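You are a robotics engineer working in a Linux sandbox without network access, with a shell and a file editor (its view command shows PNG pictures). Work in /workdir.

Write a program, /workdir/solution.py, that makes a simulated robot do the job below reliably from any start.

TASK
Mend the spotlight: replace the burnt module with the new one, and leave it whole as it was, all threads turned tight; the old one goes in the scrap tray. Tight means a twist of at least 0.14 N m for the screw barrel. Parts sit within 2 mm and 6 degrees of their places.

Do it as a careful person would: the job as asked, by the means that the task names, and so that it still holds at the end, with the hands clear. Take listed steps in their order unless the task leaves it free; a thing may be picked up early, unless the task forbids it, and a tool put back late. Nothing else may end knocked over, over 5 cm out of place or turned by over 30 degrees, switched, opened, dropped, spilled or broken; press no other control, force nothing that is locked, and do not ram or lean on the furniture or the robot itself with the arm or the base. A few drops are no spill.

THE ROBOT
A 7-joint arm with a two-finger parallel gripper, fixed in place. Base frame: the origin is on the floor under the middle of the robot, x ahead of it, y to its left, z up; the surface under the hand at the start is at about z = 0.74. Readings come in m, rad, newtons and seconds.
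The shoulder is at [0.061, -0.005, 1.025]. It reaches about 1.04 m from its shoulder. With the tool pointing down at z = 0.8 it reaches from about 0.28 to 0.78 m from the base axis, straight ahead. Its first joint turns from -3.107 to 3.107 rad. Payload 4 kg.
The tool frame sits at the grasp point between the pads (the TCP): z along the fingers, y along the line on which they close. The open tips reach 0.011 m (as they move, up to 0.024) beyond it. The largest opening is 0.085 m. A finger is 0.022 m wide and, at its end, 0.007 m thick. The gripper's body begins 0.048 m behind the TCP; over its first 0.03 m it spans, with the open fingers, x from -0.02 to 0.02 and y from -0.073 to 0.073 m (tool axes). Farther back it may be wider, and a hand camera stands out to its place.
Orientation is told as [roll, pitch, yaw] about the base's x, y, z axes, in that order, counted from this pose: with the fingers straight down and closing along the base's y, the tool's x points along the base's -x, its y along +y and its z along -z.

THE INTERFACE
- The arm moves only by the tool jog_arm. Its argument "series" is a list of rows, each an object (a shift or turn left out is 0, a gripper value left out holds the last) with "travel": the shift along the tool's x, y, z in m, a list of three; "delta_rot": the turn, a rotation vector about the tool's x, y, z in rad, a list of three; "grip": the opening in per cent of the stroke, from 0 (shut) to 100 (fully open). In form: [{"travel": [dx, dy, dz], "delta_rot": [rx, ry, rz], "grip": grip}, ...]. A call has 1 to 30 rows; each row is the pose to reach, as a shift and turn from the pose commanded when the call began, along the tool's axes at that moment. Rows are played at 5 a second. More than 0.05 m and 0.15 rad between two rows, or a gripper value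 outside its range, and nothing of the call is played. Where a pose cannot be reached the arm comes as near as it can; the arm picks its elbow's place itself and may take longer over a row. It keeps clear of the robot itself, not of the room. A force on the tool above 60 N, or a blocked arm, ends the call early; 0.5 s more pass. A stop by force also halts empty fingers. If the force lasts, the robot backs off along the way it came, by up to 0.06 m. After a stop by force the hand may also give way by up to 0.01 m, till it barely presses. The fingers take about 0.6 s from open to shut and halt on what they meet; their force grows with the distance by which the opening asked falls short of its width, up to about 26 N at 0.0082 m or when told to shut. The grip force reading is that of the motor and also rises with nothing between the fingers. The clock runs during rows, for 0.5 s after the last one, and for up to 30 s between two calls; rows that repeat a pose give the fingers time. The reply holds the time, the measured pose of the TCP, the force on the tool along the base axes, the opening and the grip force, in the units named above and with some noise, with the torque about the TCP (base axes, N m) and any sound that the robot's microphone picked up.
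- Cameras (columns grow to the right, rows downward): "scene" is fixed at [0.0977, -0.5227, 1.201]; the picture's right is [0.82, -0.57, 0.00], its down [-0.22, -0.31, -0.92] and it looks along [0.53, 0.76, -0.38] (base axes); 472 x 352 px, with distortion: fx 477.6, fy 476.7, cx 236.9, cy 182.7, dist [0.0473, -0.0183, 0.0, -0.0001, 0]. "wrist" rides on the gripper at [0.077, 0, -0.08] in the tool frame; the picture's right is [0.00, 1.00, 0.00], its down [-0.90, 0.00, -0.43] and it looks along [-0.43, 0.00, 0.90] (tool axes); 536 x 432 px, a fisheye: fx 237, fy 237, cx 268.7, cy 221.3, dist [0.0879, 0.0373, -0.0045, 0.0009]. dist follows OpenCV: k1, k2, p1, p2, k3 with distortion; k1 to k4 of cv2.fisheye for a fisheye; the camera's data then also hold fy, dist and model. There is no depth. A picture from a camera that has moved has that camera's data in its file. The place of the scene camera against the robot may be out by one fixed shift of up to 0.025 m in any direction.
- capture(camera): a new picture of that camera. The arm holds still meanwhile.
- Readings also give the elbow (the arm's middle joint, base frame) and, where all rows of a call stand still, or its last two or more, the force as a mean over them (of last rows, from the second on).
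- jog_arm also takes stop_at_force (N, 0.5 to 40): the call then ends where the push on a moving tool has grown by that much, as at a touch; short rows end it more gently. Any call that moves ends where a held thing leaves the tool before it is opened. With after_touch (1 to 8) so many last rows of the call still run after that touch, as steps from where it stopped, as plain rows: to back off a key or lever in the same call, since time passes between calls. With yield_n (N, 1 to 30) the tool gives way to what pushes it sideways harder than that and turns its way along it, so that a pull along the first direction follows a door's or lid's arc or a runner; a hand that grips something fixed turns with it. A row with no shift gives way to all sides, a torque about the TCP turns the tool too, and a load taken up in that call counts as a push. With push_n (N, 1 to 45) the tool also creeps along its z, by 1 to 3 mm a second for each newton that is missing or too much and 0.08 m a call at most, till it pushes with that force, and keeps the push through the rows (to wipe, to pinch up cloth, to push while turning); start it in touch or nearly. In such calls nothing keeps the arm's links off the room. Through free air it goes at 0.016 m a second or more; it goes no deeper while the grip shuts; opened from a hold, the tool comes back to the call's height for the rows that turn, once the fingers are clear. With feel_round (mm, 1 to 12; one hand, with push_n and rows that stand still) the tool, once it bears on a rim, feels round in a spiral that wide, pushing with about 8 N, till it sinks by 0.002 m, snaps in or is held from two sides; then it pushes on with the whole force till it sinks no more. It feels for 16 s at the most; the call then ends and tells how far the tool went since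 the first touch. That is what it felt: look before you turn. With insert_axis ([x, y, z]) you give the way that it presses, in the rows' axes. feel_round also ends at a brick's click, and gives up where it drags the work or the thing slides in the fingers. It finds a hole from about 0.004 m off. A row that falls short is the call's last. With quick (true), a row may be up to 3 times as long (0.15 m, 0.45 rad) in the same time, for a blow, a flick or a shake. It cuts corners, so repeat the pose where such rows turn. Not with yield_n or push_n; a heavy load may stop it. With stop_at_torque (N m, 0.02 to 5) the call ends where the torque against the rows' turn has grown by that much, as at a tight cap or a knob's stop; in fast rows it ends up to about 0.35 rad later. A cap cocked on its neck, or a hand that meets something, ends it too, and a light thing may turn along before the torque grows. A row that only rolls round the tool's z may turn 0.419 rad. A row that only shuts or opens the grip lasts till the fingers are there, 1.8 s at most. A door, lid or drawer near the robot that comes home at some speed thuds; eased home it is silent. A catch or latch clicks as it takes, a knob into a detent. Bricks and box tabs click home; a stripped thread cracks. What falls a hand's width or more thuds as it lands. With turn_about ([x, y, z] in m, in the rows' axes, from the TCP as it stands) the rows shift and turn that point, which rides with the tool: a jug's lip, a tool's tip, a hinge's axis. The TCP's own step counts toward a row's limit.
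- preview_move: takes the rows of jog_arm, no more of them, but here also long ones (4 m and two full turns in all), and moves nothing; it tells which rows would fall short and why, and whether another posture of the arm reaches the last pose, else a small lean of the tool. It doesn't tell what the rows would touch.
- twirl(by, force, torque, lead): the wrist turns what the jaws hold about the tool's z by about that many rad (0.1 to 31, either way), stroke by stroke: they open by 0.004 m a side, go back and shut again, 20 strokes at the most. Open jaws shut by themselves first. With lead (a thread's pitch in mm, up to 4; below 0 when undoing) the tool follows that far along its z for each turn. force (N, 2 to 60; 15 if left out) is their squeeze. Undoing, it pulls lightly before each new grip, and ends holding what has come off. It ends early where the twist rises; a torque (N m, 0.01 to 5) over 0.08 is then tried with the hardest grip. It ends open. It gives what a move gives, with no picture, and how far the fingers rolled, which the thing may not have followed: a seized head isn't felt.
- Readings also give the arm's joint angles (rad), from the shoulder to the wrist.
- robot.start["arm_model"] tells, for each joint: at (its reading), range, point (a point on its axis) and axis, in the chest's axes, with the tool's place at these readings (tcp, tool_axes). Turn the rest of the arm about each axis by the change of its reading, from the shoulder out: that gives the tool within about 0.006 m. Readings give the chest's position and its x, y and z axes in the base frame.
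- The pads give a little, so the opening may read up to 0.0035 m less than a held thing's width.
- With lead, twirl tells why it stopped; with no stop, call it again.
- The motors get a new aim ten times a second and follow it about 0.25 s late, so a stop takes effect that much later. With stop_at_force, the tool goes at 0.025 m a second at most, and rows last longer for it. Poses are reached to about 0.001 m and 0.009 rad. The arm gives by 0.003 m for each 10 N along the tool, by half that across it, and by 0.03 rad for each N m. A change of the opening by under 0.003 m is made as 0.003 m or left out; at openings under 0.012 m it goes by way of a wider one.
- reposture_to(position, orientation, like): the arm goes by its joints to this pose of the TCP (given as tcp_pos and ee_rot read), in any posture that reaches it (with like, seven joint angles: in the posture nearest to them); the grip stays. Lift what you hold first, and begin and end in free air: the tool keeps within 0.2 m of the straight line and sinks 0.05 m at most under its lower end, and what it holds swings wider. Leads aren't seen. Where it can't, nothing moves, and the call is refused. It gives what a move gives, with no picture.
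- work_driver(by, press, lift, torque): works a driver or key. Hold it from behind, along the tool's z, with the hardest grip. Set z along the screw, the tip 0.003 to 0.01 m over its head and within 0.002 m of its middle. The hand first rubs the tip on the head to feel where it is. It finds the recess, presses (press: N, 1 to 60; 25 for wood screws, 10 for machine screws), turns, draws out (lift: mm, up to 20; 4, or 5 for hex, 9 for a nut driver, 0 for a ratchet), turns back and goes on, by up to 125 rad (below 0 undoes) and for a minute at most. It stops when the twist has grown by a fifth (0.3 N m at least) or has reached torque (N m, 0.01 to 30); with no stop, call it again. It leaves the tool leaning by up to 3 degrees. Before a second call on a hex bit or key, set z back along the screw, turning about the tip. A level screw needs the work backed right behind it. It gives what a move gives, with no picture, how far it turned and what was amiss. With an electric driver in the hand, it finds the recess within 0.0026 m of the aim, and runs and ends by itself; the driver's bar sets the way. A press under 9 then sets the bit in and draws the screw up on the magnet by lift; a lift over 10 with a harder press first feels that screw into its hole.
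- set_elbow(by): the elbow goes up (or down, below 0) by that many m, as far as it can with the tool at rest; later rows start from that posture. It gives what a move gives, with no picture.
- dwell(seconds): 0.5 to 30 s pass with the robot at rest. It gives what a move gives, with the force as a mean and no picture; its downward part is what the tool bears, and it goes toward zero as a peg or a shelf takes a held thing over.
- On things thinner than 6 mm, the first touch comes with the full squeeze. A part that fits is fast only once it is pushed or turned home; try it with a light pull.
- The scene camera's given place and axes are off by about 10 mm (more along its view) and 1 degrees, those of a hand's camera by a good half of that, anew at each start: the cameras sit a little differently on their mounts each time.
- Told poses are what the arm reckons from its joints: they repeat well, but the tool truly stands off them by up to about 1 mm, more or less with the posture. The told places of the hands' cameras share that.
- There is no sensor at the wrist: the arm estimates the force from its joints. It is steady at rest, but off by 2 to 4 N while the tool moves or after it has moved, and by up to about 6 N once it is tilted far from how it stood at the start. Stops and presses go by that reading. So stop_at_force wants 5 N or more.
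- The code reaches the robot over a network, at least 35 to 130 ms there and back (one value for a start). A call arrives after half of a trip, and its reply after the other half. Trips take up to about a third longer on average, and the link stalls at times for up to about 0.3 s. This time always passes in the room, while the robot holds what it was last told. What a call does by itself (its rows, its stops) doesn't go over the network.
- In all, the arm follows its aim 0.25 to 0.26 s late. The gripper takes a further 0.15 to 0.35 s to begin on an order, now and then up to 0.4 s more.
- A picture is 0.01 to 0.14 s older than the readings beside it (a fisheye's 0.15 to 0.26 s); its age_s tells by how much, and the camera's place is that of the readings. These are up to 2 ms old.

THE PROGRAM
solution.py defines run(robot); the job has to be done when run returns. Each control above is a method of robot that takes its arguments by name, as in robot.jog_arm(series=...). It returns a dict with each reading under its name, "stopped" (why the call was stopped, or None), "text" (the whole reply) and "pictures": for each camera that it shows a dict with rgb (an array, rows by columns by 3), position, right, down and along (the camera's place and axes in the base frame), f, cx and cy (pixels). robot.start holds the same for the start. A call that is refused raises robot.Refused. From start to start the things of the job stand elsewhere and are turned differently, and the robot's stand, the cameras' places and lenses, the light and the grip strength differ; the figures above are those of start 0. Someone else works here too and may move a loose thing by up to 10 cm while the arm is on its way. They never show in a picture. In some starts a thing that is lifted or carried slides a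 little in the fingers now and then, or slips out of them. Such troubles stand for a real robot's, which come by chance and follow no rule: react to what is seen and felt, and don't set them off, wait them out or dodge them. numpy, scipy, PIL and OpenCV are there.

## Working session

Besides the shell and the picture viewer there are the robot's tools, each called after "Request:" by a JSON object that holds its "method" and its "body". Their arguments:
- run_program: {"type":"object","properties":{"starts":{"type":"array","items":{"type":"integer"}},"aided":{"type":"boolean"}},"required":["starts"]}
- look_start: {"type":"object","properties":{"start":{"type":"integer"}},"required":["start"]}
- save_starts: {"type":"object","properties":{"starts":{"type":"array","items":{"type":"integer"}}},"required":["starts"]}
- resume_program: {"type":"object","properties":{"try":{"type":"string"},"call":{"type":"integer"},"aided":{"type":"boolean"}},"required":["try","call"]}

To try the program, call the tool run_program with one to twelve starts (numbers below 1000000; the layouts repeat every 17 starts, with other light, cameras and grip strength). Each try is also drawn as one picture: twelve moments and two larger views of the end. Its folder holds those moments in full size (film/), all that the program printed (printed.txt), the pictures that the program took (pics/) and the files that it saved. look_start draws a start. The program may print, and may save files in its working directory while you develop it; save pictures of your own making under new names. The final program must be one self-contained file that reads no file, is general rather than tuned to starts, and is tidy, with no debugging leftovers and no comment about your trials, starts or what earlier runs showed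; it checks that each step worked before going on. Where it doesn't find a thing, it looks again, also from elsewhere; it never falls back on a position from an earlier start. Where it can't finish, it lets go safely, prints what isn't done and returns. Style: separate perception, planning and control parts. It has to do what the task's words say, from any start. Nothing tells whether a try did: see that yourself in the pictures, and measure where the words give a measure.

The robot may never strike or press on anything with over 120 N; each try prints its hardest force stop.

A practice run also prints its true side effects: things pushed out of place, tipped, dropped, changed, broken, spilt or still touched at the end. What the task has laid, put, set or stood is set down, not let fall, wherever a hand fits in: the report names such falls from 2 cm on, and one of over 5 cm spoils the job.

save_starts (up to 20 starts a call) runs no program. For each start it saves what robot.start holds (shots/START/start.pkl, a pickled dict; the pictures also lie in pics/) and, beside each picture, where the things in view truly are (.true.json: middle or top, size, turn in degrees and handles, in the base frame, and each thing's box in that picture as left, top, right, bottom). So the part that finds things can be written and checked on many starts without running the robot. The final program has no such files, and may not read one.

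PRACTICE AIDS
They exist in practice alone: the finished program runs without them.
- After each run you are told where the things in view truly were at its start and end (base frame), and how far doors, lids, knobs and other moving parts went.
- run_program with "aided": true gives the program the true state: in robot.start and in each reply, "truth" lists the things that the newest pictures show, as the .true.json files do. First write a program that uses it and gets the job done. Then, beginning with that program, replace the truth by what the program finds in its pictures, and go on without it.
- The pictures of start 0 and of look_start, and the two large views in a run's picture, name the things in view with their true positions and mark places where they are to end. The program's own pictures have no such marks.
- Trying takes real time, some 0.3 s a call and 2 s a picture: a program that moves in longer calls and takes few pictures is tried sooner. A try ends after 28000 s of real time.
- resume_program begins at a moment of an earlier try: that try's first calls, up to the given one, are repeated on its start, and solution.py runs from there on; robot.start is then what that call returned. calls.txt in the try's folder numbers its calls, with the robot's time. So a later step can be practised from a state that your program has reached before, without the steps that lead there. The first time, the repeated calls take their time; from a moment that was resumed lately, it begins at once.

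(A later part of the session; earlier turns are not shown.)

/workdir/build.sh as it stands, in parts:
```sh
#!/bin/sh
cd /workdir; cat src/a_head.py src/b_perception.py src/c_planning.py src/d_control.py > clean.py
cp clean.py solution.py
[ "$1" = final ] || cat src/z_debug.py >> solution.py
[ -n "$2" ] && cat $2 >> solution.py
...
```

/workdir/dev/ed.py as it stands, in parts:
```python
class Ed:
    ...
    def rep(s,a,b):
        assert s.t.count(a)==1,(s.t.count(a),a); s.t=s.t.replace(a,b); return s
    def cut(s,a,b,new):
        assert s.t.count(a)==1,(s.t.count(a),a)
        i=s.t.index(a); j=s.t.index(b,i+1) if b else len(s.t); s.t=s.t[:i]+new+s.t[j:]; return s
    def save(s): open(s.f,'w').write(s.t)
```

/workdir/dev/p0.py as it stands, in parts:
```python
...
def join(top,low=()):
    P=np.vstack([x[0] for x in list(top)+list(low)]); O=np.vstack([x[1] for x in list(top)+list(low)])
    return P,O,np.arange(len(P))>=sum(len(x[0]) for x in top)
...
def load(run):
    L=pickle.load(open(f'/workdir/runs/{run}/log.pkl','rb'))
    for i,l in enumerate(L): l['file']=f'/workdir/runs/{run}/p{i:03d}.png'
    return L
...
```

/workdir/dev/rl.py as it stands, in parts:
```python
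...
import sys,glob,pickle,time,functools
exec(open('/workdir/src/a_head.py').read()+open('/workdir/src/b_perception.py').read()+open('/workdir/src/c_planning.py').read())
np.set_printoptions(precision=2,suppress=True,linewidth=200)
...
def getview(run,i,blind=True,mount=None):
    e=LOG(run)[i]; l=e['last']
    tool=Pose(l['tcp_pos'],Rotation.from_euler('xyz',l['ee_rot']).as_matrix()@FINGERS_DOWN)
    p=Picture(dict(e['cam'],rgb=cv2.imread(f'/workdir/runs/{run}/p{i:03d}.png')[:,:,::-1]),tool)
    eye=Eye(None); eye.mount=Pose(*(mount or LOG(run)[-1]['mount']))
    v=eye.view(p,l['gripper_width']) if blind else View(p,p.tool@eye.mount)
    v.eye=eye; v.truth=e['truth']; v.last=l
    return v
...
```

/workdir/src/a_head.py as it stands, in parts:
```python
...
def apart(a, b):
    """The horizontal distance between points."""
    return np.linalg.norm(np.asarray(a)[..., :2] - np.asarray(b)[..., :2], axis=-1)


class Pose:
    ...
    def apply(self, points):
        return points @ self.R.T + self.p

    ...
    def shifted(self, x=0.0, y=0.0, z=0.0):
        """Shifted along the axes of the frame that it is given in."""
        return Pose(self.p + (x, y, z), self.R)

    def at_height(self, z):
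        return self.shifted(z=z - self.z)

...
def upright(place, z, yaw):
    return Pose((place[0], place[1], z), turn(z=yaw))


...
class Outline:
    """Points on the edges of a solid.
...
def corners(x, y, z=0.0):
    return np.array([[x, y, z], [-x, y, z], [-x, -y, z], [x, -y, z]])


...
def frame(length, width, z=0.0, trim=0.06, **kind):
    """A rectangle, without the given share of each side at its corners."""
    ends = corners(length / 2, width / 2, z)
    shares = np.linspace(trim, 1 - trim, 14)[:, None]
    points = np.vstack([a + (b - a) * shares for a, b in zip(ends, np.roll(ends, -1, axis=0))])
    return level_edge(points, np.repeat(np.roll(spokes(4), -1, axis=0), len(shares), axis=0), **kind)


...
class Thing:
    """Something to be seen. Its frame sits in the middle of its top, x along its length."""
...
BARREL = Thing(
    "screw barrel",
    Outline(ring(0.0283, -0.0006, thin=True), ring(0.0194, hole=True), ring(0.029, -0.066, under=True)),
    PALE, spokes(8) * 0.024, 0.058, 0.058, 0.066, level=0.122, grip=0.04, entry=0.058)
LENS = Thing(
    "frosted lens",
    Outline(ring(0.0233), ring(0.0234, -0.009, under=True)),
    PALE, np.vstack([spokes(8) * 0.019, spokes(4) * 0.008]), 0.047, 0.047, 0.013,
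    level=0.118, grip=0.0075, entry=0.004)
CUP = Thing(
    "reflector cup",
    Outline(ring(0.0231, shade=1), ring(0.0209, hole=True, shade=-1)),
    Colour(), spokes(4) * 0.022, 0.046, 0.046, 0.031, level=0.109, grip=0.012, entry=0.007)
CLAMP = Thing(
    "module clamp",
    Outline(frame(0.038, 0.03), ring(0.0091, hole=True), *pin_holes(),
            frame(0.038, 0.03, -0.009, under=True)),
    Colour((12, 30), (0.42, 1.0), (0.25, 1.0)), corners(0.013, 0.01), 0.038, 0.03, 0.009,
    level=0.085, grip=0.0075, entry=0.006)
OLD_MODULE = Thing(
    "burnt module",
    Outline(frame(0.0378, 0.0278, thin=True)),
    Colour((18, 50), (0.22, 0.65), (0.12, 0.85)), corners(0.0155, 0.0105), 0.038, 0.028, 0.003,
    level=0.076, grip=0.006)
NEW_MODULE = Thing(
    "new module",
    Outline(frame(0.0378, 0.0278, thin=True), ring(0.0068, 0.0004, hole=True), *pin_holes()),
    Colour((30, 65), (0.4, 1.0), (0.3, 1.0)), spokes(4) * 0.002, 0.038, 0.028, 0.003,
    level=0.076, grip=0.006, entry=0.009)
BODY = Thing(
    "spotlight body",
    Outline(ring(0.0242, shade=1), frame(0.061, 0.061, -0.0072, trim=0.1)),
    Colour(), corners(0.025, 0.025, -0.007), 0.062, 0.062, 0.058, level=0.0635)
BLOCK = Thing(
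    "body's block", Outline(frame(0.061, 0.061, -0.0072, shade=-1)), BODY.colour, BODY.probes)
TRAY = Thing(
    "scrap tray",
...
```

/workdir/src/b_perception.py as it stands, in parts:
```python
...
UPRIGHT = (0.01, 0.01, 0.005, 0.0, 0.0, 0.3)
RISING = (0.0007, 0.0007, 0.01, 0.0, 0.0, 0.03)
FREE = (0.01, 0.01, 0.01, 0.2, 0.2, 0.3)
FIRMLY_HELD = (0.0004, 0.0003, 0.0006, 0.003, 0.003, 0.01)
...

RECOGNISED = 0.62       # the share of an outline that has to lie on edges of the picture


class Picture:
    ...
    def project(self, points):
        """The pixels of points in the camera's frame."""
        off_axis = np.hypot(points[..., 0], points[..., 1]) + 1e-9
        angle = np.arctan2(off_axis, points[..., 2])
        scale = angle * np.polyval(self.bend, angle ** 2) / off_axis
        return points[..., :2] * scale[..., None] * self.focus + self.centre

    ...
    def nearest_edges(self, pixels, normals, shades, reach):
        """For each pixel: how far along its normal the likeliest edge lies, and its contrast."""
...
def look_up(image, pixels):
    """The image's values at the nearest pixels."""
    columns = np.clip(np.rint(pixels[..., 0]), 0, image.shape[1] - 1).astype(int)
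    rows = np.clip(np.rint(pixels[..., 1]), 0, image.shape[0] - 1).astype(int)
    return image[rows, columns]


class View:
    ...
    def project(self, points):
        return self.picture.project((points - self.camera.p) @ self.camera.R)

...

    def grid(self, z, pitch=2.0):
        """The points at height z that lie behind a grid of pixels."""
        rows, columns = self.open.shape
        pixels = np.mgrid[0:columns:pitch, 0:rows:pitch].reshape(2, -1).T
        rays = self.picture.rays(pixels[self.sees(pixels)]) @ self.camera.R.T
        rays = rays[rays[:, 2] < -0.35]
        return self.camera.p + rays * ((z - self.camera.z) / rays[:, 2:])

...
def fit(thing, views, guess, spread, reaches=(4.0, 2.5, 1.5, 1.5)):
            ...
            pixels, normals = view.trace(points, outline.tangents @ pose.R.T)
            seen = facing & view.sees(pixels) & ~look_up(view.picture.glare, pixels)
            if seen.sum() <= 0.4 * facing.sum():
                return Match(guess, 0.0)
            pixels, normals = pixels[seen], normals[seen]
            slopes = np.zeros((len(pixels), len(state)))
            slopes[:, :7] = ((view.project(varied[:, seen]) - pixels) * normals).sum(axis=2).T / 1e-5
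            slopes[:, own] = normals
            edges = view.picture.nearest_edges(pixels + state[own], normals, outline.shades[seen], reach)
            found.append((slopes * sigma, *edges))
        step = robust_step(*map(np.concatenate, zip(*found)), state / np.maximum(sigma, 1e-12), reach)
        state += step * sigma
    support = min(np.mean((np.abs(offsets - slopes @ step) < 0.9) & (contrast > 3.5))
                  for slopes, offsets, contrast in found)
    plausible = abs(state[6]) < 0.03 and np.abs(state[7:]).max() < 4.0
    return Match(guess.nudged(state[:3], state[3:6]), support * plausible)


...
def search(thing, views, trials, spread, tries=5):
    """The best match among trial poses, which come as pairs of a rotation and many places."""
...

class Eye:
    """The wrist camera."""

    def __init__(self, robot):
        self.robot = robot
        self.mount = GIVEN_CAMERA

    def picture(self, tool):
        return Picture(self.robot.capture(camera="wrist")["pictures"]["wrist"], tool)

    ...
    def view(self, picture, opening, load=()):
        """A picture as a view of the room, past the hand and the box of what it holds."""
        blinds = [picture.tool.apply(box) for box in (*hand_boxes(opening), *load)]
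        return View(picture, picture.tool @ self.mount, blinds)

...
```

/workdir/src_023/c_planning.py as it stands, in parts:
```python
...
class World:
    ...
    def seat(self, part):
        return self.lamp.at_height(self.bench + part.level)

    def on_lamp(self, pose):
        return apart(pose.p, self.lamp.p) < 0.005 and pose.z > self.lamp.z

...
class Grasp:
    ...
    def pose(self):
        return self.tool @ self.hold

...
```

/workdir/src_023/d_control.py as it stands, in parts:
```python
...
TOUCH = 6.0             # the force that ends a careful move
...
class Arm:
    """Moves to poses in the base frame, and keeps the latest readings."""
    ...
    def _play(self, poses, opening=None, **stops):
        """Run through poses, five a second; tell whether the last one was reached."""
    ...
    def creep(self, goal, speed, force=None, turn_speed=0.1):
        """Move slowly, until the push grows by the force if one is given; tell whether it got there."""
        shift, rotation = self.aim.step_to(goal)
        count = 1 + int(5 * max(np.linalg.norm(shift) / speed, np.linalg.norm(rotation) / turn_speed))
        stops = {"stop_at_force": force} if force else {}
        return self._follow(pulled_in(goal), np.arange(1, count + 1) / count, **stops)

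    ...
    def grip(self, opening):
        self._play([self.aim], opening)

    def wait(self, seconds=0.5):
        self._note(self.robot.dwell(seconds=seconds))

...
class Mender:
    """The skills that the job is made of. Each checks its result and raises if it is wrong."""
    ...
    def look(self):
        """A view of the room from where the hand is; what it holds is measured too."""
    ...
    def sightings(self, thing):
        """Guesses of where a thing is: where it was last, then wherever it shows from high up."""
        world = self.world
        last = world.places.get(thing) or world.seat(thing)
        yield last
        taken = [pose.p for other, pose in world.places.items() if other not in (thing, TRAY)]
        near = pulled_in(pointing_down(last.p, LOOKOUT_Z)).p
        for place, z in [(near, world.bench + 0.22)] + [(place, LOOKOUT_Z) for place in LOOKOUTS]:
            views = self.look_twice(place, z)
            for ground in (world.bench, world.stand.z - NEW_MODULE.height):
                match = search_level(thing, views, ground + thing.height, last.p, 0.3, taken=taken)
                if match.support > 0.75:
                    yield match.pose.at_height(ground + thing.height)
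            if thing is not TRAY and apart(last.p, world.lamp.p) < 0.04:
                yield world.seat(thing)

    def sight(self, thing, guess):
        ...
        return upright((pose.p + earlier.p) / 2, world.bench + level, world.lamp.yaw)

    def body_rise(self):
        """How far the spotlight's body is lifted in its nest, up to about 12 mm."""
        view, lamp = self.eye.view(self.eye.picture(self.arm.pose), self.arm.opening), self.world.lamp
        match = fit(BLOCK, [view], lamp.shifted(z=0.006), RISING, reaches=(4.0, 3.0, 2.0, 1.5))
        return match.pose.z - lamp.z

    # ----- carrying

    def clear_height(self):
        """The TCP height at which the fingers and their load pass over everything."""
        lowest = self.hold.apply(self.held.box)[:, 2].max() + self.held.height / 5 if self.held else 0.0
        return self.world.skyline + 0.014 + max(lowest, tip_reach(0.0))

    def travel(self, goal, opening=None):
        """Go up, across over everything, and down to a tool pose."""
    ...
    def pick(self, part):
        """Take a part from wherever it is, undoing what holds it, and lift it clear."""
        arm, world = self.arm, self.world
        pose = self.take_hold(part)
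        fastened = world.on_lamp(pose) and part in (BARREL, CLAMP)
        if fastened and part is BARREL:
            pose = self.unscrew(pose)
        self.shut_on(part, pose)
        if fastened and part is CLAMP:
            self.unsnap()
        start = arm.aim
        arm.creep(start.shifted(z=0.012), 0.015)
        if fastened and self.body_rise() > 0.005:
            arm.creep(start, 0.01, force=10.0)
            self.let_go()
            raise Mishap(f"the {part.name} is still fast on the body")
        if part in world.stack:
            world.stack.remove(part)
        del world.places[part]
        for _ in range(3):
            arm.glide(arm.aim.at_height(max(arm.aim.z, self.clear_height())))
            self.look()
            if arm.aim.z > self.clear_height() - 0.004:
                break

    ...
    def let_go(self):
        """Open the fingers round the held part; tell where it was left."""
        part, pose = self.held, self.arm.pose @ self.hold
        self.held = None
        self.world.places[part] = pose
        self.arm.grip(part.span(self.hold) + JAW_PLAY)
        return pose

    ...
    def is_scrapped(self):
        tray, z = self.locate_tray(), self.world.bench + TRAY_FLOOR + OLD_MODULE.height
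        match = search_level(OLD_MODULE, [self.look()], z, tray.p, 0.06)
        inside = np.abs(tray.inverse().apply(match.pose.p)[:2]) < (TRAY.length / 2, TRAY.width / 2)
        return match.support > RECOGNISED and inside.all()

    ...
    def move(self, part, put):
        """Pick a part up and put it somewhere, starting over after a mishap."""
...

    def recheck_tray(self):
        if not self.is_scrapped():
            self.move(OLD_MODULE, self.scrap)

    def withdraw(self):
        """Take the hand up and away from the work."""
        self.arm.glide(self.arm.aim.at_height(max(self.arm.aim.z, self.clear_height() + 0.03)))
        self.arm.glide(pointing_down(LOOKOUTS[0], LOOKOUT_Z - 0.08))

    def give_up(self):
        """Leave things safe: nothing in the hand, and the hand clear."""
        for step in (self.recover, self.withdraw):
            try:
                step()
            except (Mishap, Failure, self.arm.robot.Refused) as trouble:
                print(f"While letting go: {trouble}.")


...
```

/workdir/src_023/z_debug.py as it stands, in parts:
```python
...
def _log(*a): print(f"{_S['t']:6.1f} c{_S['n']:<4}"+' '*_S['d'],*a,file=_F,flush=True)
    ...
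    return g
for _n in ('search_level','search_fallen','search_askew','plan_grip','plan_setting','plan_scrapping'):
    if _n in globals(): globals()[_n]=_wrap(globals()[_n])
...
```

```bash
cd /workdir && export OMP_NUM_THREADS=1 OPENBLAS_NUM_THREADS=1; grep -n "body_rise\|body's block\|shut_on  screw\|find_in_hand  p.* screw barrel" runs/020_start110/log.txt | tail -22 | cut -c1-200; cat > dev/t3.py <<'E'
exec(open('/workdir/dev/rl.py').read())
import re
PO=r'<(\S+) (\S+) (\S+) y(\S+) t(\S+)>'
def pp(s):
    m=re.search(PO,s); return upright([float(m[1])/1000,float(m[2])/1000],float(m[3])/1000,np.radians(float(m[4])))
def body_rise(before, after, lamp):
    points = np.mgrid[-34:35, -34:35, -7:-6].reshape(3, -1).T * 0.001
    points = lamp.apply(points[np.hypot(points[:, 0], points[:, 1]) > 0.034])
    points = points[apart(points, before.camera.p) < apart(lamp.p, before.camera.p)]
    shown = look_up(before.picture.image, before.project(points)).ravel()
    rises = np.arange(-0.004, 0.0161, 0.001)
    likeness = [np.corrcoef(shown, look_up(after.picture.image, after.project(points + (0, 0, rise))).ravel())[0, 1] for rise in rises]
    return rises[np.argmax(likeness)],np.array(likeness)
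for f in sorted(glob.glob('/workdir/runs/02[1-9]_*/log.txt')):
    run=f.split('/')[-2]; out=run
    for l in open(f):
        m=re.search(r"fit body's block \(v(\d+)\) (<.*?>) -> (.*)",l)
        if m:
            i=int(m[1]); lamp=pp(m[2]).shifted(z=-0.006); r,L=body_rise(getview(run,i-1),getview(run,i),lamp)
            out+=f"  | {r*1000:3.0f} {L.max():.2f} at0 {L[4]:.2f} at8 {L[12]:.2f} old {(pp(m[3]).z-lamp.z)*1000:4.1f}"
    if out!=run: print(out)
E
python3 dev/t3.py
```

```text
560: 624.8 c430     = find_in_hand  p93 screw barrel <-0.1 0.0 -23.7 y-0.0 t180.0> -> (0.79<-0.1 0.0 -23.7 y-0.0 t179.9> False)
561: 626.9 c432    = find_in_hand  p94 screw barrel <-0.1 0.0 -23.7 y-0.0 t179.9> -> (0.82<-0.2 -0.0 -23.7 y-0.0 t179.9> False)
566: 628.7 c434    = find_in_hand  p95 screw barrel <-0.1 0.0 -23.7 y-0.0 t179.9> -> (0.79<-0.2 -0.0 -23.6 y-0.0 t179.9> False)
570: 630.8 c436      = find_in_hand  p96 screw barrel <-0.1 0.0 -23.7 y-0.0 t179.9> -> (0.82<-0.2 -0.0 -23.6 y-0.0 t179.9> False)
578: 636.0 c440     = find_in_hand  p97 screw barrel <-0.1 0.0 -23.7 y-0.0 t179.9> -> (0.80<-0.2 0.0 -23.6 y-0.0 t179.9> False)
580: 640.1 c443      = find_in_hand  p98 screw barrel <-0.1 0.0 -23.7 y-0.0 t179.9> -> (0.78<-0.2 0.2 -32.5 y0.0 t179.7> True)
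581: 641.8 c445      = find_in_hand  p99 screw barrel <-0.2 0.2 -32.5 y0.0 t179.7> -> (0.64<-3.4 0.3 -32.8 y0.0 t177.6> True)
582: 643.4 c447      = find_in_hand  p100 screw barrel <-3.4 0.3 -32.8 y0.0 t177.6> -> (0.59<-3.4 0.3 -33.4 y0.0 t177.6> False)
586: 644.9 c449      = find_in_hand  p101 screw barrel <-3.4 0.3 -32.8 y0.0 t177.6> -> (0.56<-2.1 0.3 -34.7 y0.1 t178.4> True)
590: 646.5 c451      = find_in_hand  p102 screw barrel <-2.1 0.3 -34.7 y0.1 t178.4> -> (0.59<-2.0 0.4 -34.7 y0.0 t178.3> False)
597: 652.0 c455     = find_in_hand  p103 screw barrel <-2.1 0.3 -34.7 y0.1 t178.4> -> (0.59<-2.0 0.4 -34.5 y0.0 t178.3> False)
599: 656.0 c458      = find_in_hand  p104 screw barrel <-2.1 0.3 -34.7 y0.1 t178.4> -> (0.69<-2.0 0.3 -34.6 y0.0 t178.4> False)
603: 657.4 c460      = find_in_hand  p105 screw barrel <-2.1 0.3 -34.7 y0.1 t178.4> -> (0.69<-2.0 0.3 -34.6 y0.0 t178.4> False)
607: 658.9 c462      = find_in_hand  p106 screw barrel <-2.1 0.3 -34.7 y0.1 t178.4> -> (0.70<-2.0 0.3 -34.5 y0.0 t178.4> False)
614: 664.3 c466     = find_in_hand  p107 screw barrel <-2.1 0.3 -34.7 y0.1 t178.4> -> (0.70<-1.9 0.3 -34.4 y0.0 t178.5> False)
616: 668.3 c469      = find_in_hand  p108 screw barrel <-2.1 0.3 -34.7 y0.1 t178.4> -> (0.72<-2.0 0.3 -34.5 y0.0 t178.4> False)
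620: 669.7 c471      = find_in_hand  p109 screw barrel <-2.1 0.3 -34.7 y0.1 t178.4> -> (0.67<-1.9 0.3 -34.5 y0.0 t178.4> False)
624: 671.2 c473      = find_in_hand  p110 screw barrel <-2.1 0.3 -34.7 y0.1 t178.4> -> (0.68<-1.9 0.3 -34.5 y0.0 t178.4> False)
633: 676.7 c477     = find_in_hand  p111 screw barrel <-2.1 0.3 -34.7 y0.1 t178.4> -> (0.66<-1.9 0.3 -34.4 y0.0 t178.5> False)
635: 680.7 c480      = find_in_hand  p112 screw barrel <-2.1 0.3 -34.7 y0.1 t178.4> -> (0.69<-1.9 0.2 -34.5 y0.1 t178.4> False)
639: 682.1 c482      = find_in_hand  p113 screw barrel <-2.1 0.3 -34.7 y0.1 t178.4> -> (0.72<-1.9 0.2 -34.5 y0.1 t178.4> False)
643: 683.6 c484      = find_in_hand  p114 screw barrel <-2.1 0.3 -34.7 y0.1 t178.4> -> (0.70<-1.9 0.2 -34.5 y0.1 t178.4> False)
021_start112  |   0 0.99 at0 0.99 at8 0.88 old  6.0  |   0 0.99 at0 0.99 at8 0.88 old  6.0  |   1 0.99 at0 0.98 at8 0.87 old  6.0  |   0 0.98 at0 0.98 at8 0.88 old  6.0  |   1 0.99 at0 0.98 at8 0.87 old  6.0
021_start113  |   2 0.99 at0 0.99 at8 0.91 old  6.0  |   0 0.99 at0 0.99 at8 0.92 old  6.0  |  -1 0.99 at0 0.98 at8 0.87 old  6.0  |   1 0.99 at0 0.99 at8 0.89 old  6.0  |   2 0.99 at0 0.98 at8 0.91 old  6.0
021_start114  |  -1 0.98 at0 0.98 at8 0.84 old  6.0  |   2 0.98 at0 0.97 at8 0.90 old  6.0  |   3 0.98 at0 0.97 at8 0.89 old  6.0  |   1 0.99 at0 0.98 at8 0.86 old  6.0  |   2 0.98 at0 0.97 at8 0.89 old  6.0
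021_start115  |  -1 0.98 at0 0.98 at8 0.87 old  6.0  |   0 0.98 at0 0.98 at8 0.86 old  6.0  |   0 0.96 at0 0.96 at8 0.87 old  6.0  |   1 0.99 at0 0.98 at8 0.87 old  6.0  |   1 0.99 at0 0.98 at8 0.87 old  6.0
021_start116  |   0 0.97 at0 0.97 at8 0.79 old  6.0  |   0 0.99 at0 0.99 at8 0.81 old  6.0  |   2 0.97 at0 0.97 at8 0.80 old  6.0  |   0 0.98 at0 0.98 at8 0.78 old  6.0  |   0 0.97 at0 0.97 at8 0.76 old  6.0
021_start117  |   1 0.99 at0 0.98 at8 0.86 old  6.0  |   1 0.99 at0 0.99 at8 0.87 old  6.0  |   1 0.99 at0 0.98 at8 0.86 old  6.0  |   2 0.99 at0 0.98 at8 0.86 old  6.0  |   2 0.99 at0 0.98 at8 0.85 old  6.0
021_start118  |  -1 0.99 at0 0.98 at8 0.85 old  6.0  |   1 0.99 at0 0.99 at8 0.89 old  6.0  |   0 0.99 at0 0.99 at8 0.85 old  6.0  |   0 0.99 at0 0.99 at8 0.85 old  6.0  |   2 0.98 at0 0.97 at8 0.87 old  6.0
021_start119  |   2 0.98 at0 0.97 at8 0.79 old  6.0  |   1 0.96 at0 0.96 at8 0.78 old  6.0  |   2 0.97 at0 0.95 at8 0.78 old  6.0  |   2 0.97 at0 0.95 at8 0.80 old  6.0
021_start120  |   1 0.98 at0 0.98 at8 0.83 old  6.0  |   0 0.98 at0 0.98 at8 0.84 old  6.0  |   1 0.98 at0 0.98 at8 0.83 old  6.0  |   1 0.99 at0 0.98 at8 0.82 old  6.0  |   2 0.98 at0 0.97 at8 0.86 old  6.0
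021_start121  |   1 0.99 at0 0.99 at8 0.87 old  6.0  |   1 0.98 at0 0.98 at8 0.85 old  6.0  |   1 0.98 at0 0.98 at8 0.85 old  6.0  |   1 0.98 at0 0.98 at8 0.84 old  6.0  |   1 0.98 at0 0.97 at8 0.84 old  6.0
021_start122  |   1 0.98 at0 0.98 at8 0.86 old  6.0  |   2 0.97 at0 0.96 at8 0.87 old  6.0  |   1 0.98 at0 0.98 at8 0.85 old  6.0  |   2 0.98 at0 0.96 at8 0.86 old  6.0  |   1 0.98 at0 0.98 at8 0.84 old  6.0
021_start123  |   2 0.97 at0 0.97 at8 0.82 old  6.0  |   2 0.97 at0 0.97 at8 0.83 old  6.0  |   2 0.98 at0 0.97 at8 0.82 old  6.0  |   2 0.98 at0 0.96 at8 0.83 old  6.0  |   2 0.97 at0 0.96 at8 0.84 old  6.0
022_start112  |   1 0.99 at0 0.99 at8 0.88 old -0.4  |   1 0.98 at0 0.98 at8 0.87 old -0.6
022_start113  |   0 0.99 at0 0.99 at8 0.91 old -1.2  |   2 0.98 at0 0.98 at8 0.91 old -0.1
022_start114  |   0 0.99 at0 0.99 at8 0.84 old -1.2  |   1 0.99 at0 0.98 at8 0.88 old -0.4
022_start115  |   0 0.99 at0 0.99 at8 0.89 old -0.4  |   2 0.97 at0 0.97 at8 0.87 old -0.7
022_start116  |   0 0.98 at0 0.98 at8 0.81 old  0.1  |   2 0.96 at0 0.95 at8 0.83 old  1.3
022_start117  |   1 0.99 at0 0.98 at8 0.86 old -1.4  |   2 0.98 at0 0.98 at8 0.84 old -1.7
022_start118  |   1 0.99 at0 0.99 at8 0.86 old -0.3  |   0 0.98 at0 0.98 at8 0.86 old  0.0
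022_start119  |   2 0.97 at0 0.96 at8 0.78 old -0.1  |   1 0.97 at0 0.96 at8 0.77 old  1.2
022_start120  |   1 0.98 at0 0.98 at8 0.84 old -1.3  |   2 0.98 at0 0.98 at8 0.86 old  0.7
022_start121  |  -1 0.99 at0 0.98 at8 0.86 old -0.7  |   1 0.99 at0 0.98 at8 0.85 old -1.1
022_start122  |   2 0.98 at0 0.98 at8 0.87 old  1.1  |   0 0.97 at0 0.97 at8 0.84 old  0.9
022_start123  |   1 0.97 at0 0.97 at8 0.83 old -1.4  |   1 0.96 at0 0.96 at8 0.80 old -0.6
023_start119  |   0 0.98 at0 0.98 at8 0.77 old  0.6  |   1 0.97 at0 0.97 at8 0.77 old  0.4
023_start124  |   0 0.98 at0 0.98 at8 0.87 old -0.3  |   0 0.97 at0 0.97 at8 0.86 old -1.5
023_start125  |   0 0.99 at0 0.99 at8 0.83 old -1.1  |   1 0.98 at0 0.98 at8 0.83 old  0.7
024_start126  |   2 0.99 at0 0.98 at8 0.89 old -1.3  |   1 0.99 at0 0.98 at8 0.86 old  0.0
024_start127  |   0 0.99 at0 0.99 at8 0.87 old -0.3  |   1 0.99 at0 0.98 at8 0.87 old -0.4
024_start128  |   2 0.97 at0 0.95 at8 0.73 old -0.3  |  -2 0.89 at0 0.88 at8 0.59 old  7.9  |   2 0.92 at0 0.90 at8 0.66 old  0.6
024_start129  |   1 0.99 at0 0.99 at8 0.86 old -0.9  |   1 0.97 at0 0.96 at8 0.84 old -1.2
024_start130  |   1 0.99 at0 0.99 at8 0.88 old -0.7  |   1 0.97 at0 0.96 at8 0.86 old  0.0
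024_start131  |   1 0.98 at0 0.98 at8 0.90 old -0.3  |   1 0.96 at0 0.96 at8 0.87 old -0.5
024_start132  |   1 0.99 at0 0.99 at8 0.87 old  0.0  |   0 0.97 at0 0.97 at8 0.84 old -0.1
024_start133  |   0 0.99 at0 0.99 at8 0.88 old -1.4  |   0 0.98 at0 0.98 at8 0.86 old  0.4
024_start134  |   1 0.98 at0 0.98 at8 0.85 old  0.1  |   0 0.98 at0 0.98 at8 0.80 old -0.1
024_start136  |   2 0.98 at0 0.97 at8 0.84 old  0.0  |   1 0.98 at0 0.98 at8 0.81 old  0.0
024_start137  |   1 0.98 at0 0.97 at8 0.85 old -1.1  |   5 0.94 at0 0.88 at8 0.91 old  0.0
```

```bash
cd /workdir && export OMP_NUM_THREADS=1 OPENBLAS_NUM_THREADS=1; grep -n -A12 "> shut_on  screw" runs/020_start110/log.txt | head -40 | cut -c1-200
```

```text
48: 100.5 c53     > shut_on  screw barrel <642.3 130.2 866.9 y-89.8 t0.0>
49- 102.2 c54         . jog_arm {} [642.7 129.6 842.5] [0.005, 0.0, -1.573] F [0.0, -1.3, -1.4] T [0.15, 0.25, -0.01] w 0.0581 36.0   
50- 102.2 c55      = find_in_hand  p10 screw barrel <0.6 -0.0 -24.5 y-0.0 t180.0> -> (0.79<0.5 0.2 -24.3 y0.0 t179.9> False)
51- 104.3 c57     = find_in_hand  p11 screw barrel <0.5 0.2 -24.3 y0.0 t179.9> -> (0.89<0.4 0.2 -24.2 y-0.0 t179.9> False)
52- 104.3 c57     > body_came_along  v11 0.0120
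53- 104.3 c57        fit spotlight body (v11) <642.3 130.2 803.9 y-90.0 t0.0> -> 0.00<642.3 130.2 803.9 y-90.0 t0.0>
54- 104.3 c57        fit spotlight body (v11) <642.3 130.2 815.9 y-90.0 t0.0> -> 0.00<642.3 130.2 815.9 y-90.0 t0.0>
55- 104.3 c57     = body_came_along -> False
56- 106.1 c59     = find_in_hand  p12 screw barrel <0.5 0.2 -24.3 y0.0 t179.9> -> (0.84<0.4 0.2 -24.2 y0.0 t179.8> False)
57- 106.1 c59    > park 
58- 106.1 c59     = plan_setting  screw barrel <0.5 0.2 -24.3 y0.0 t179.9> <497.3 105.2 806.4 y-90.0 t0.0> [..] -> <497.3 105.2 806.4 y-90.0 t0.0>
59- 108.7 c61     = find_in_hand  p13 screw barrel <0.5 0.2 -24.3 y0.0 t179.9> -> (0.85<0.4 0.2 -24.2 y-0.0 t179.8> False)
60- 108.7 c61     > line_up  <497.3 105.2 806.4 y-90.0 t0.0> 0.0120
--
385: 362.4 c268    > shut_on  screw barrel <497.5 105.0 805.9 y-90.0 t0.0>
386- 364.1 c269        . jog_arm {} [497.7 104.9 785.3] [0.0, 0.002, -1.567] F [0.1, -0.7, -0.5] T [0.02, -0.01, 0.23] w 0.0581 35.7   
387- 364.1 c270     = find_in_hand  p86 screw barrel <0.2 -0.0 -20.6 y-0.0 t179.9> -> (0.91<0.1 0.0 -20.6 y-0.0 t179.9> False)
388- 368.0 c273    = find_in_hand  p87 screw barrel <0.1 0.0 -20.6 y-0.0 t179.9> -> (0.87<0.0 0.0 -20.6 y-0.0 t179.8> False)
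389- 368.0 c273   > install 
390- 368.0 c273    > locate_seat  screw barrel
391- 368.0 c273     > sight  frosted lens <642.3 130.0 858.1 y-90.5 t0.0>
392- 370.4 c275      = find_in_hand  p88 screw barrel <0.1 0.0 -20.6 y-0.0 t179.9> -> (0.85<0.0 0.0 -20.6 y-0.0 t179.8> False)
393- 370.4 c275      = search_level frosted lens (v88) 0.8581 [0.6423 0.13   0.8581] 0.0200 (..) -> 0.97<642.5 130.0 858.2 y-90.0 t0.0>
394- 370.4 c275     = sight -> (<642.5 130.0 858.2 y-90.0 t0.0> v88)
395- 370.4 c275    = locate_seat -> <642.4 130.0 866.6 y-90.5 t0.0>
396- 370.4 c275    = plan_setting  screw barrel <0.1 0.0 -20.6 y-0.0 t179.9> <642.4 130.0 866.6 y-90.5 t0.0> [..] -> <642.4 130.0 866.6 y-90.5 t0.0>
397- 370.4 c275    > line_up  <642.4 130.0 866.6 y-90.5 t0.0> 0.0650
--
558: 623.1 c428    > shut_on  screw barrel <642.1 130.3 866.6 y-89.9 t0.0>
559- 624.8 c429        . jog_arm {} [641.9 130.4 842.8] [-0.002, 0.0, -1.571] F [0.6, -1.3, -0.8] T [0.04, 0.45, -0.01] w 0.0581 35.3   
560- 624.8 c430     = find_in_hand  p93 screw barrel <-0.1 0.0 -23.7 y-0.0 t180.0> -> (0.79<-0.1 0.0 -23.7 y-0.0 t179.9> False)
561- 626.9 c432    = find_in_hand  p94 screw barrel <-0.1 0.0 -23.7 y-0.0 t179.9> -> (0.82<-0.2 -0.0 -23.7 y-0.0 t179.9> False)
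562- 626.9 c432    > body_came_along  v94 0.0120
563- 626.9 c432       fit spotlight body (v94) <642.3 130.0 803.5 y-90.5 t0.0> -> 0.00<642.3 130.0 803.5 y-90.5 t0.0>
564- 626.9 c432       fit spotlight body (v94) <642.3 130.0 815.5 y-90.5 t0.0> -> 0.00<642.3 130.0 815.5 y-90.5 t0.0>
565- 626.9 c432    = body_came_along -> False
566- 628.7 c434    = find_in_hand  p95 screw barrel <-0.1 0.0 -23.7 y-0.0 t179.9> -> (0.79<-0.2 -0.0 -23.6 y-0.0 t179.9> False)
567- 628.7 c434   > install 
568- 628.7 c434    > locate_seat  screw barrel
569- 628.7 c434     > sight  frosted lens <642.3 130.0 858.1 y-90.5 t0.0>
```

```bash
cd /workdir && export OMP_NUM_THREADS=1 OPENBLAS_NUM_THREADS=1; python3 - <<'E'
import sys; sys.path.insert(0,'/workdir/dev')
from ed import Ed
a=Ed('a_head.py')
a.rep('''BLOCK = Thing(
    "body's block", Outline(frame(0.061, 0.061, -0.0072, shade=-1)), BODY.colour, BODY.probes)
''','').save()
b=Ed('b_perception.py')
b.rep('RISING = (0.0007, 0.0007, 0.01, 0.0, 0.0, 0.03)\n','')
b.rep('''on edges of the picture
''','''on edges of the picture
SHADE_RANGE = 0.25      # from farther off, a narrow rim doesn't show lighter than what is round it
''')
b.rep('''            edges = view.picture.nearest_edges(pixels + state[own], normals, outline.shades[seen], reach)
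''','''            shades = outline.shades[seen] * (np.linalg.norm(pose.p - view.camera.p) < SHADE_RANGE)
            edges = view.picture.nearest_edges(pixels + state[own], normals, shades, reach)
''')
b.rep('''class Eye:
''','''def body_rise(before, after, body):
    """How far the spotlight's body has risen between two views, judged by its near corners."""
    points = np.mgrid[-34:35, -34:35, -7:-6].reshape(3, -1).T * 0.001
    points = body.apply(points[np.hypot(points[:, 0], points[:, 1]) > 0.034])
    points = points[apart(points, before.camera.p) < apart(body.p, before.camera.p)]
    rises = np.arange(-0.004, 0.0161, 0.001)
    shown = before.colours(points).ravel()
    likeness = [np.corrcoef(shown, after.colours(points + (0.0, 0.0, rise)).ravel())[0, 1] for rise in rises]
    return rises[np.argmax(likeness)]


class Eye:
''')
b.rep('''    def grid(self, z''','''    def colours(self, points):
        return cv2.remap(self.picture.image, self.project(points)[None].astype(np.float32), None, cv2.INTER_LINEAR)

    def grid(self, z''')
b.save()
E
cat > dev/t3.py <<'E'
exec(open('/workdir/dev/rl.py').read())
import re
PO=r'<(\S+) (\S+) (\S+) y(\S+) t(\S+)>'
def pp(s):
    m=re.search(PO,s); return upright([float(m[1])/1000,float(m[2])/1000],float(m[3])/1000,np.radians(float(m[4])))
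o=[]
for f in sorted(glob.glob('/workdir/runs/02[1-4]_*/log.txt')):
    run=f.split('/')[-2]
    for l in open(f):
        m=re.search(r"fit body's block \(v(\d+)\) (<.*?>) -> (.*)",l)
        if m:
            i=int(m[1]); lamp=pp(m[2]).shifted(z=-0.006); o.append(round(body_rise(getview(run,i-1),getview(run,i),lamp)*1000))
print(o)
r='020_start110'
for i in (11,94): print(body_rise(getview(r,i-1),getview(r,i),pp('<642.3 130.0 803.5 y-90.5 t0.0>')))
E
python3 dev/t3.py
```

```text
[1, 0, 1, 1, 1, 0, 1, 0, 1, 1, 0, 2, 2, 1, 2, 0, 0, 1, 1, 1, 0, 1, 1, 0, 0, 1, 1, 2, 2, 1, 0, 1, 1, 1, 2, 2, 1, 2, 2, 1, 0, 1, 1, 2, 1, 0, 1, 1, 1, 1, 2, 1, 2, 1, 1, 1, 2, 2, 2, 1, 0, 0, 1, 0, 1, 1, 1, 0, 1, 1, 1, 1, 1, 2, 1, 1, 1, 0, 0, 1, 1, 1, 1, 1, 1, 0, 1, 1, 1, 1, 1, 0, 1, 1, -1, 2, 1, 1, 1, 1, 1, 1, 1, 0, 1, 0, 1, -1, 2, 1, 2, 5]
0.0
0.006999999999999999
```

```bash
cd /workdir && cat dev/x1.py; cat dev/ed.py; ls dev; ls runs/024_start129 | grep -v "^p[0-9]"; ls runs/024_start129/film; python3 - <<'E'
import pickle
s=pickle.load(open('/workdir/shots/0/start.pkl','rb')); print({k:(v if not isinstance(v,(dict,str)) else '..') for k,v in s.items()})
E
```

```text
def _run(robot):
    arm=Arm(robot)
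    def tw():
        arm.wait(0.6); return arm.reply['torque'][2]
    for sq in (0.003,0.005,0.058):
        arm.roll(-0.3,1.0); arm.roll(0.3,0.5)
        t0=tw(); arm.grip(BARREL.width-sq); out=[]
        for i in range(12):
            arm.roll(0.025,0.1); out.append((round(tw()-t0,2),arm.reply['finger_force']))
        l=tw(); arm.grip(0.072); u=tw()
        print(sq,'t0',t0,'u',u,'l-u',round(l-u,2),out,arm.sounds)
        arm.roll(-0.3,1.0)
class Ed:
    def __init__(s,f): s.f='/workdir/src/'+f; s.t=open(s.f).read()
    def rep(s,a,b):
        assert s.t.count(a)==1,(s.t.count(a),a); s.t=s.t.replace(a,b); return s
    def cut(s,a,b,new):
        assert s.t.count(a)==1,(s.t.count(a),a)
        i=s.t.index(a); j=s.t.index(b,i+1) if b else len(s.t); s.t=s.t[:i]+new+s.t[j:]; return s
    def save(s): open(s.f,'w').write(s.t)
base.py
c1.py
c2.py
c3.py
c4.py
c5.py
c6.py
c7.py
e1.py
e2.py
e3.py
e4.py
ed.py
ev.py
far_eval.py
fmounts.pkl
hand_eval.py
lib.py
mont.py
mounts.pkl
p0.py
rl.py
sight_eval.py
t1.py
t2.py
t3.py
t4.py
t5.py
t6.py
t7.py
tw.py
u1.py
u2.py
u3.py
u4.py
u5.py
u6.py
x1.py
calls.txt
film
film.png
log.pkl
log.txt
pics
printed.txt
solution.py
00_0s.png
01_29s.png
02_55s.png
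03_86s.png
04_112s.png
05_140s.png
06_177s.png
07_222s.png
08_277s.png
09_363s.png
10_452s.png
11_548s.png
{'stopped': None, 'text': '..', 'time': 0.0, 'tcp_pos': [0.4012, 0.2255, 1.1003], 'ee_rot': [0.0, -0.001, 0.0], 'force': [0.0, 0.0, 0.0], 'torque': [0.0, 0.0, 0.0], 'gripper_width': 0.0853, 'finger_force': 0.1, 'joint angles': [0.243, 0.26, -0.456, 1.408, 0.115, 1.497, 2.447], 'elbow': [0.164, 0.0199, 1.4319], 'chest position': [0.0002, -0.0001, 1.0248], 'chest axes': [[1.0, 0.0004, 0.0], [-0.0004, 1.0, 0.0], [0.0, 0.0, 1.0]], 'pictures': '..', 'arm_model': '..'}
```

```bash
cd /workdir && python3 - <<'E'
import sys; sys.path.insert(0,'/workdir/dev')
from ed import Ed
d=Ed('d_control.py')
d.cut('    def body_rise(self):','    # ----- carrying','')
d.rep('''        start = arm.aim
        arm.creep(start.shifted(z=0.012), 0.015)
        if fastened and self.body_rise() > 0.005:
''','''        start, before = arm.aim, fastened and self.look()
        arm.creep(start.shifted(z=0.012), 0.015)
        if fastened and body_rise(before, self.look(), world.lamp) > 0.0045:
''')
d.rep('''                yield world.seat(thing)
''','''                yield from (world.seat(thing).shifted(z=rise) for rise in (0.0, 0.0045, 0.009))
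''')
d.cut('    def give_up(self):',None,'''    def set_down(self):
        """Lower whatever is still held until it bears, and let go of it there."""
        if self.held:
            self.arm.creep(self.arm.aim.at_height(self.world.bench), 0.025, force=TOUCH)
            self.let_go()

    def give_up(self):
        """Leave things safe: nothing in the hand, and the hand clear."""
        for step in (self.recover, self.set_down, self.withdraw):
            try:
                step()
            except (Mishap, Failure, self.arm.robot.Refused) as trouble:
                print(f"While letting go: {trouble}.")


def run(robot):
    mender = Mender(robot)
    steps = [("find the spotlight, the new module and the scrap tray", mender.survey, ())]
    steps += [(f"take off the {part.name}", mender.move, (part, mender.park))
              for part in (BARREL, LENS, CUP, CLAMP)]
    steps += [("put the burnt module in the scrap tray", mender.move, (OLD_MODULE, mender.scrap))]
    steps += [(f"fit the {part.name}", mender.move, (part, mender.install))
              for part in (NEW_MODULE, CLAMP, CUP, LENS, BARREL)]
    steps += [("make the last check", mender.finish, ())]
    for index, (_, step, arguments) in enumerate(steps):
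        try:
            step(*arguments)
        except (Mishap, Failure, robot.Refused) as trouble:
            print(f"Stopping: {trouble}.")
            mender.give_up()
            print("Not done: " + "; ".join(name for name, _, _ in steps[index:]) + ".")
            return
    print("The spotlight is mended and tight, and the burnt module is in the scrap tray.")
''')
d.cut('    def recheck_tray(self):','    def withdraw','')
d.rep('''    def set_down(self):''','''    def finish(self):
        """Make sure that the burnt module is still in the tray, and leave the work."""
        if not self.is_scrapped():
            self.move(OLD_MODULE, self.scrap)
        self.withdraw()

    def set_down(self):''')
d.save()
Ed('z_debug.py').rep("'plan_scrapping'):","'plan_scrapping','body_rise'):").save()
E
cat > dev/f_slip.py <<'E'

import random as _rnd
_R=_rnd.SystemRandom(); _I={'n':0,'first':_R.randrange(9),'armed':None,'last':None}
_so=Mender.shut_on
def _so2(s,part,pose):
    _so(s,part,pose); key=(part.name,len(s.world.stack)-(part in s.world.stack))
    if key!=_I['last']:
        _I['last']=key
        if _I['n']>=_I['first']: _I['armed']=(s,part)
        _I['n']+=1
Mender.shut_on=_so2
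_gl=Arm.glide
def _gl2(a,goal,opening=None):
    if _I['armed']:
        s,part=_I['armed']; _I['armed']=None; h=min(_R.uniform(0.01,0.045),goal.z-a.aim.z); where='lamp' if s.world.on_lamp(a.aim) else 'bench'
        _gl(a,a.aim.shifted(z=h)); a._play([a.aim.shifted(z=0.01)],a.opening+0.005); a.grip(0.0); a.wait(1.0); _gl(a,goal.at_height(max(goal.z,a.aim.z)))
        r=a.robot._r.capture(camera='scene'); _S['n']+=1; t=r['truth']; t=t['things'] if isinstance(t,dict) else t
        t=[(x.get('centre'),x.get('yaw'),x.get('tilt')) for x in t if x['name']=={'new module':'module'}.get(part.name,part.name)]
        _log('!! SLIP',part.name,where,round(h+0.012,3),'at',a.aim.p,t,a.sounds[-2:]); return
    return _gl(a,goal,opening)
Arm.glide=_gl2
print=lambda *a: _log('PRINT',*a)
E
./build.sh dev dev/f_slip.py
```

```text
1401 solution.py
```

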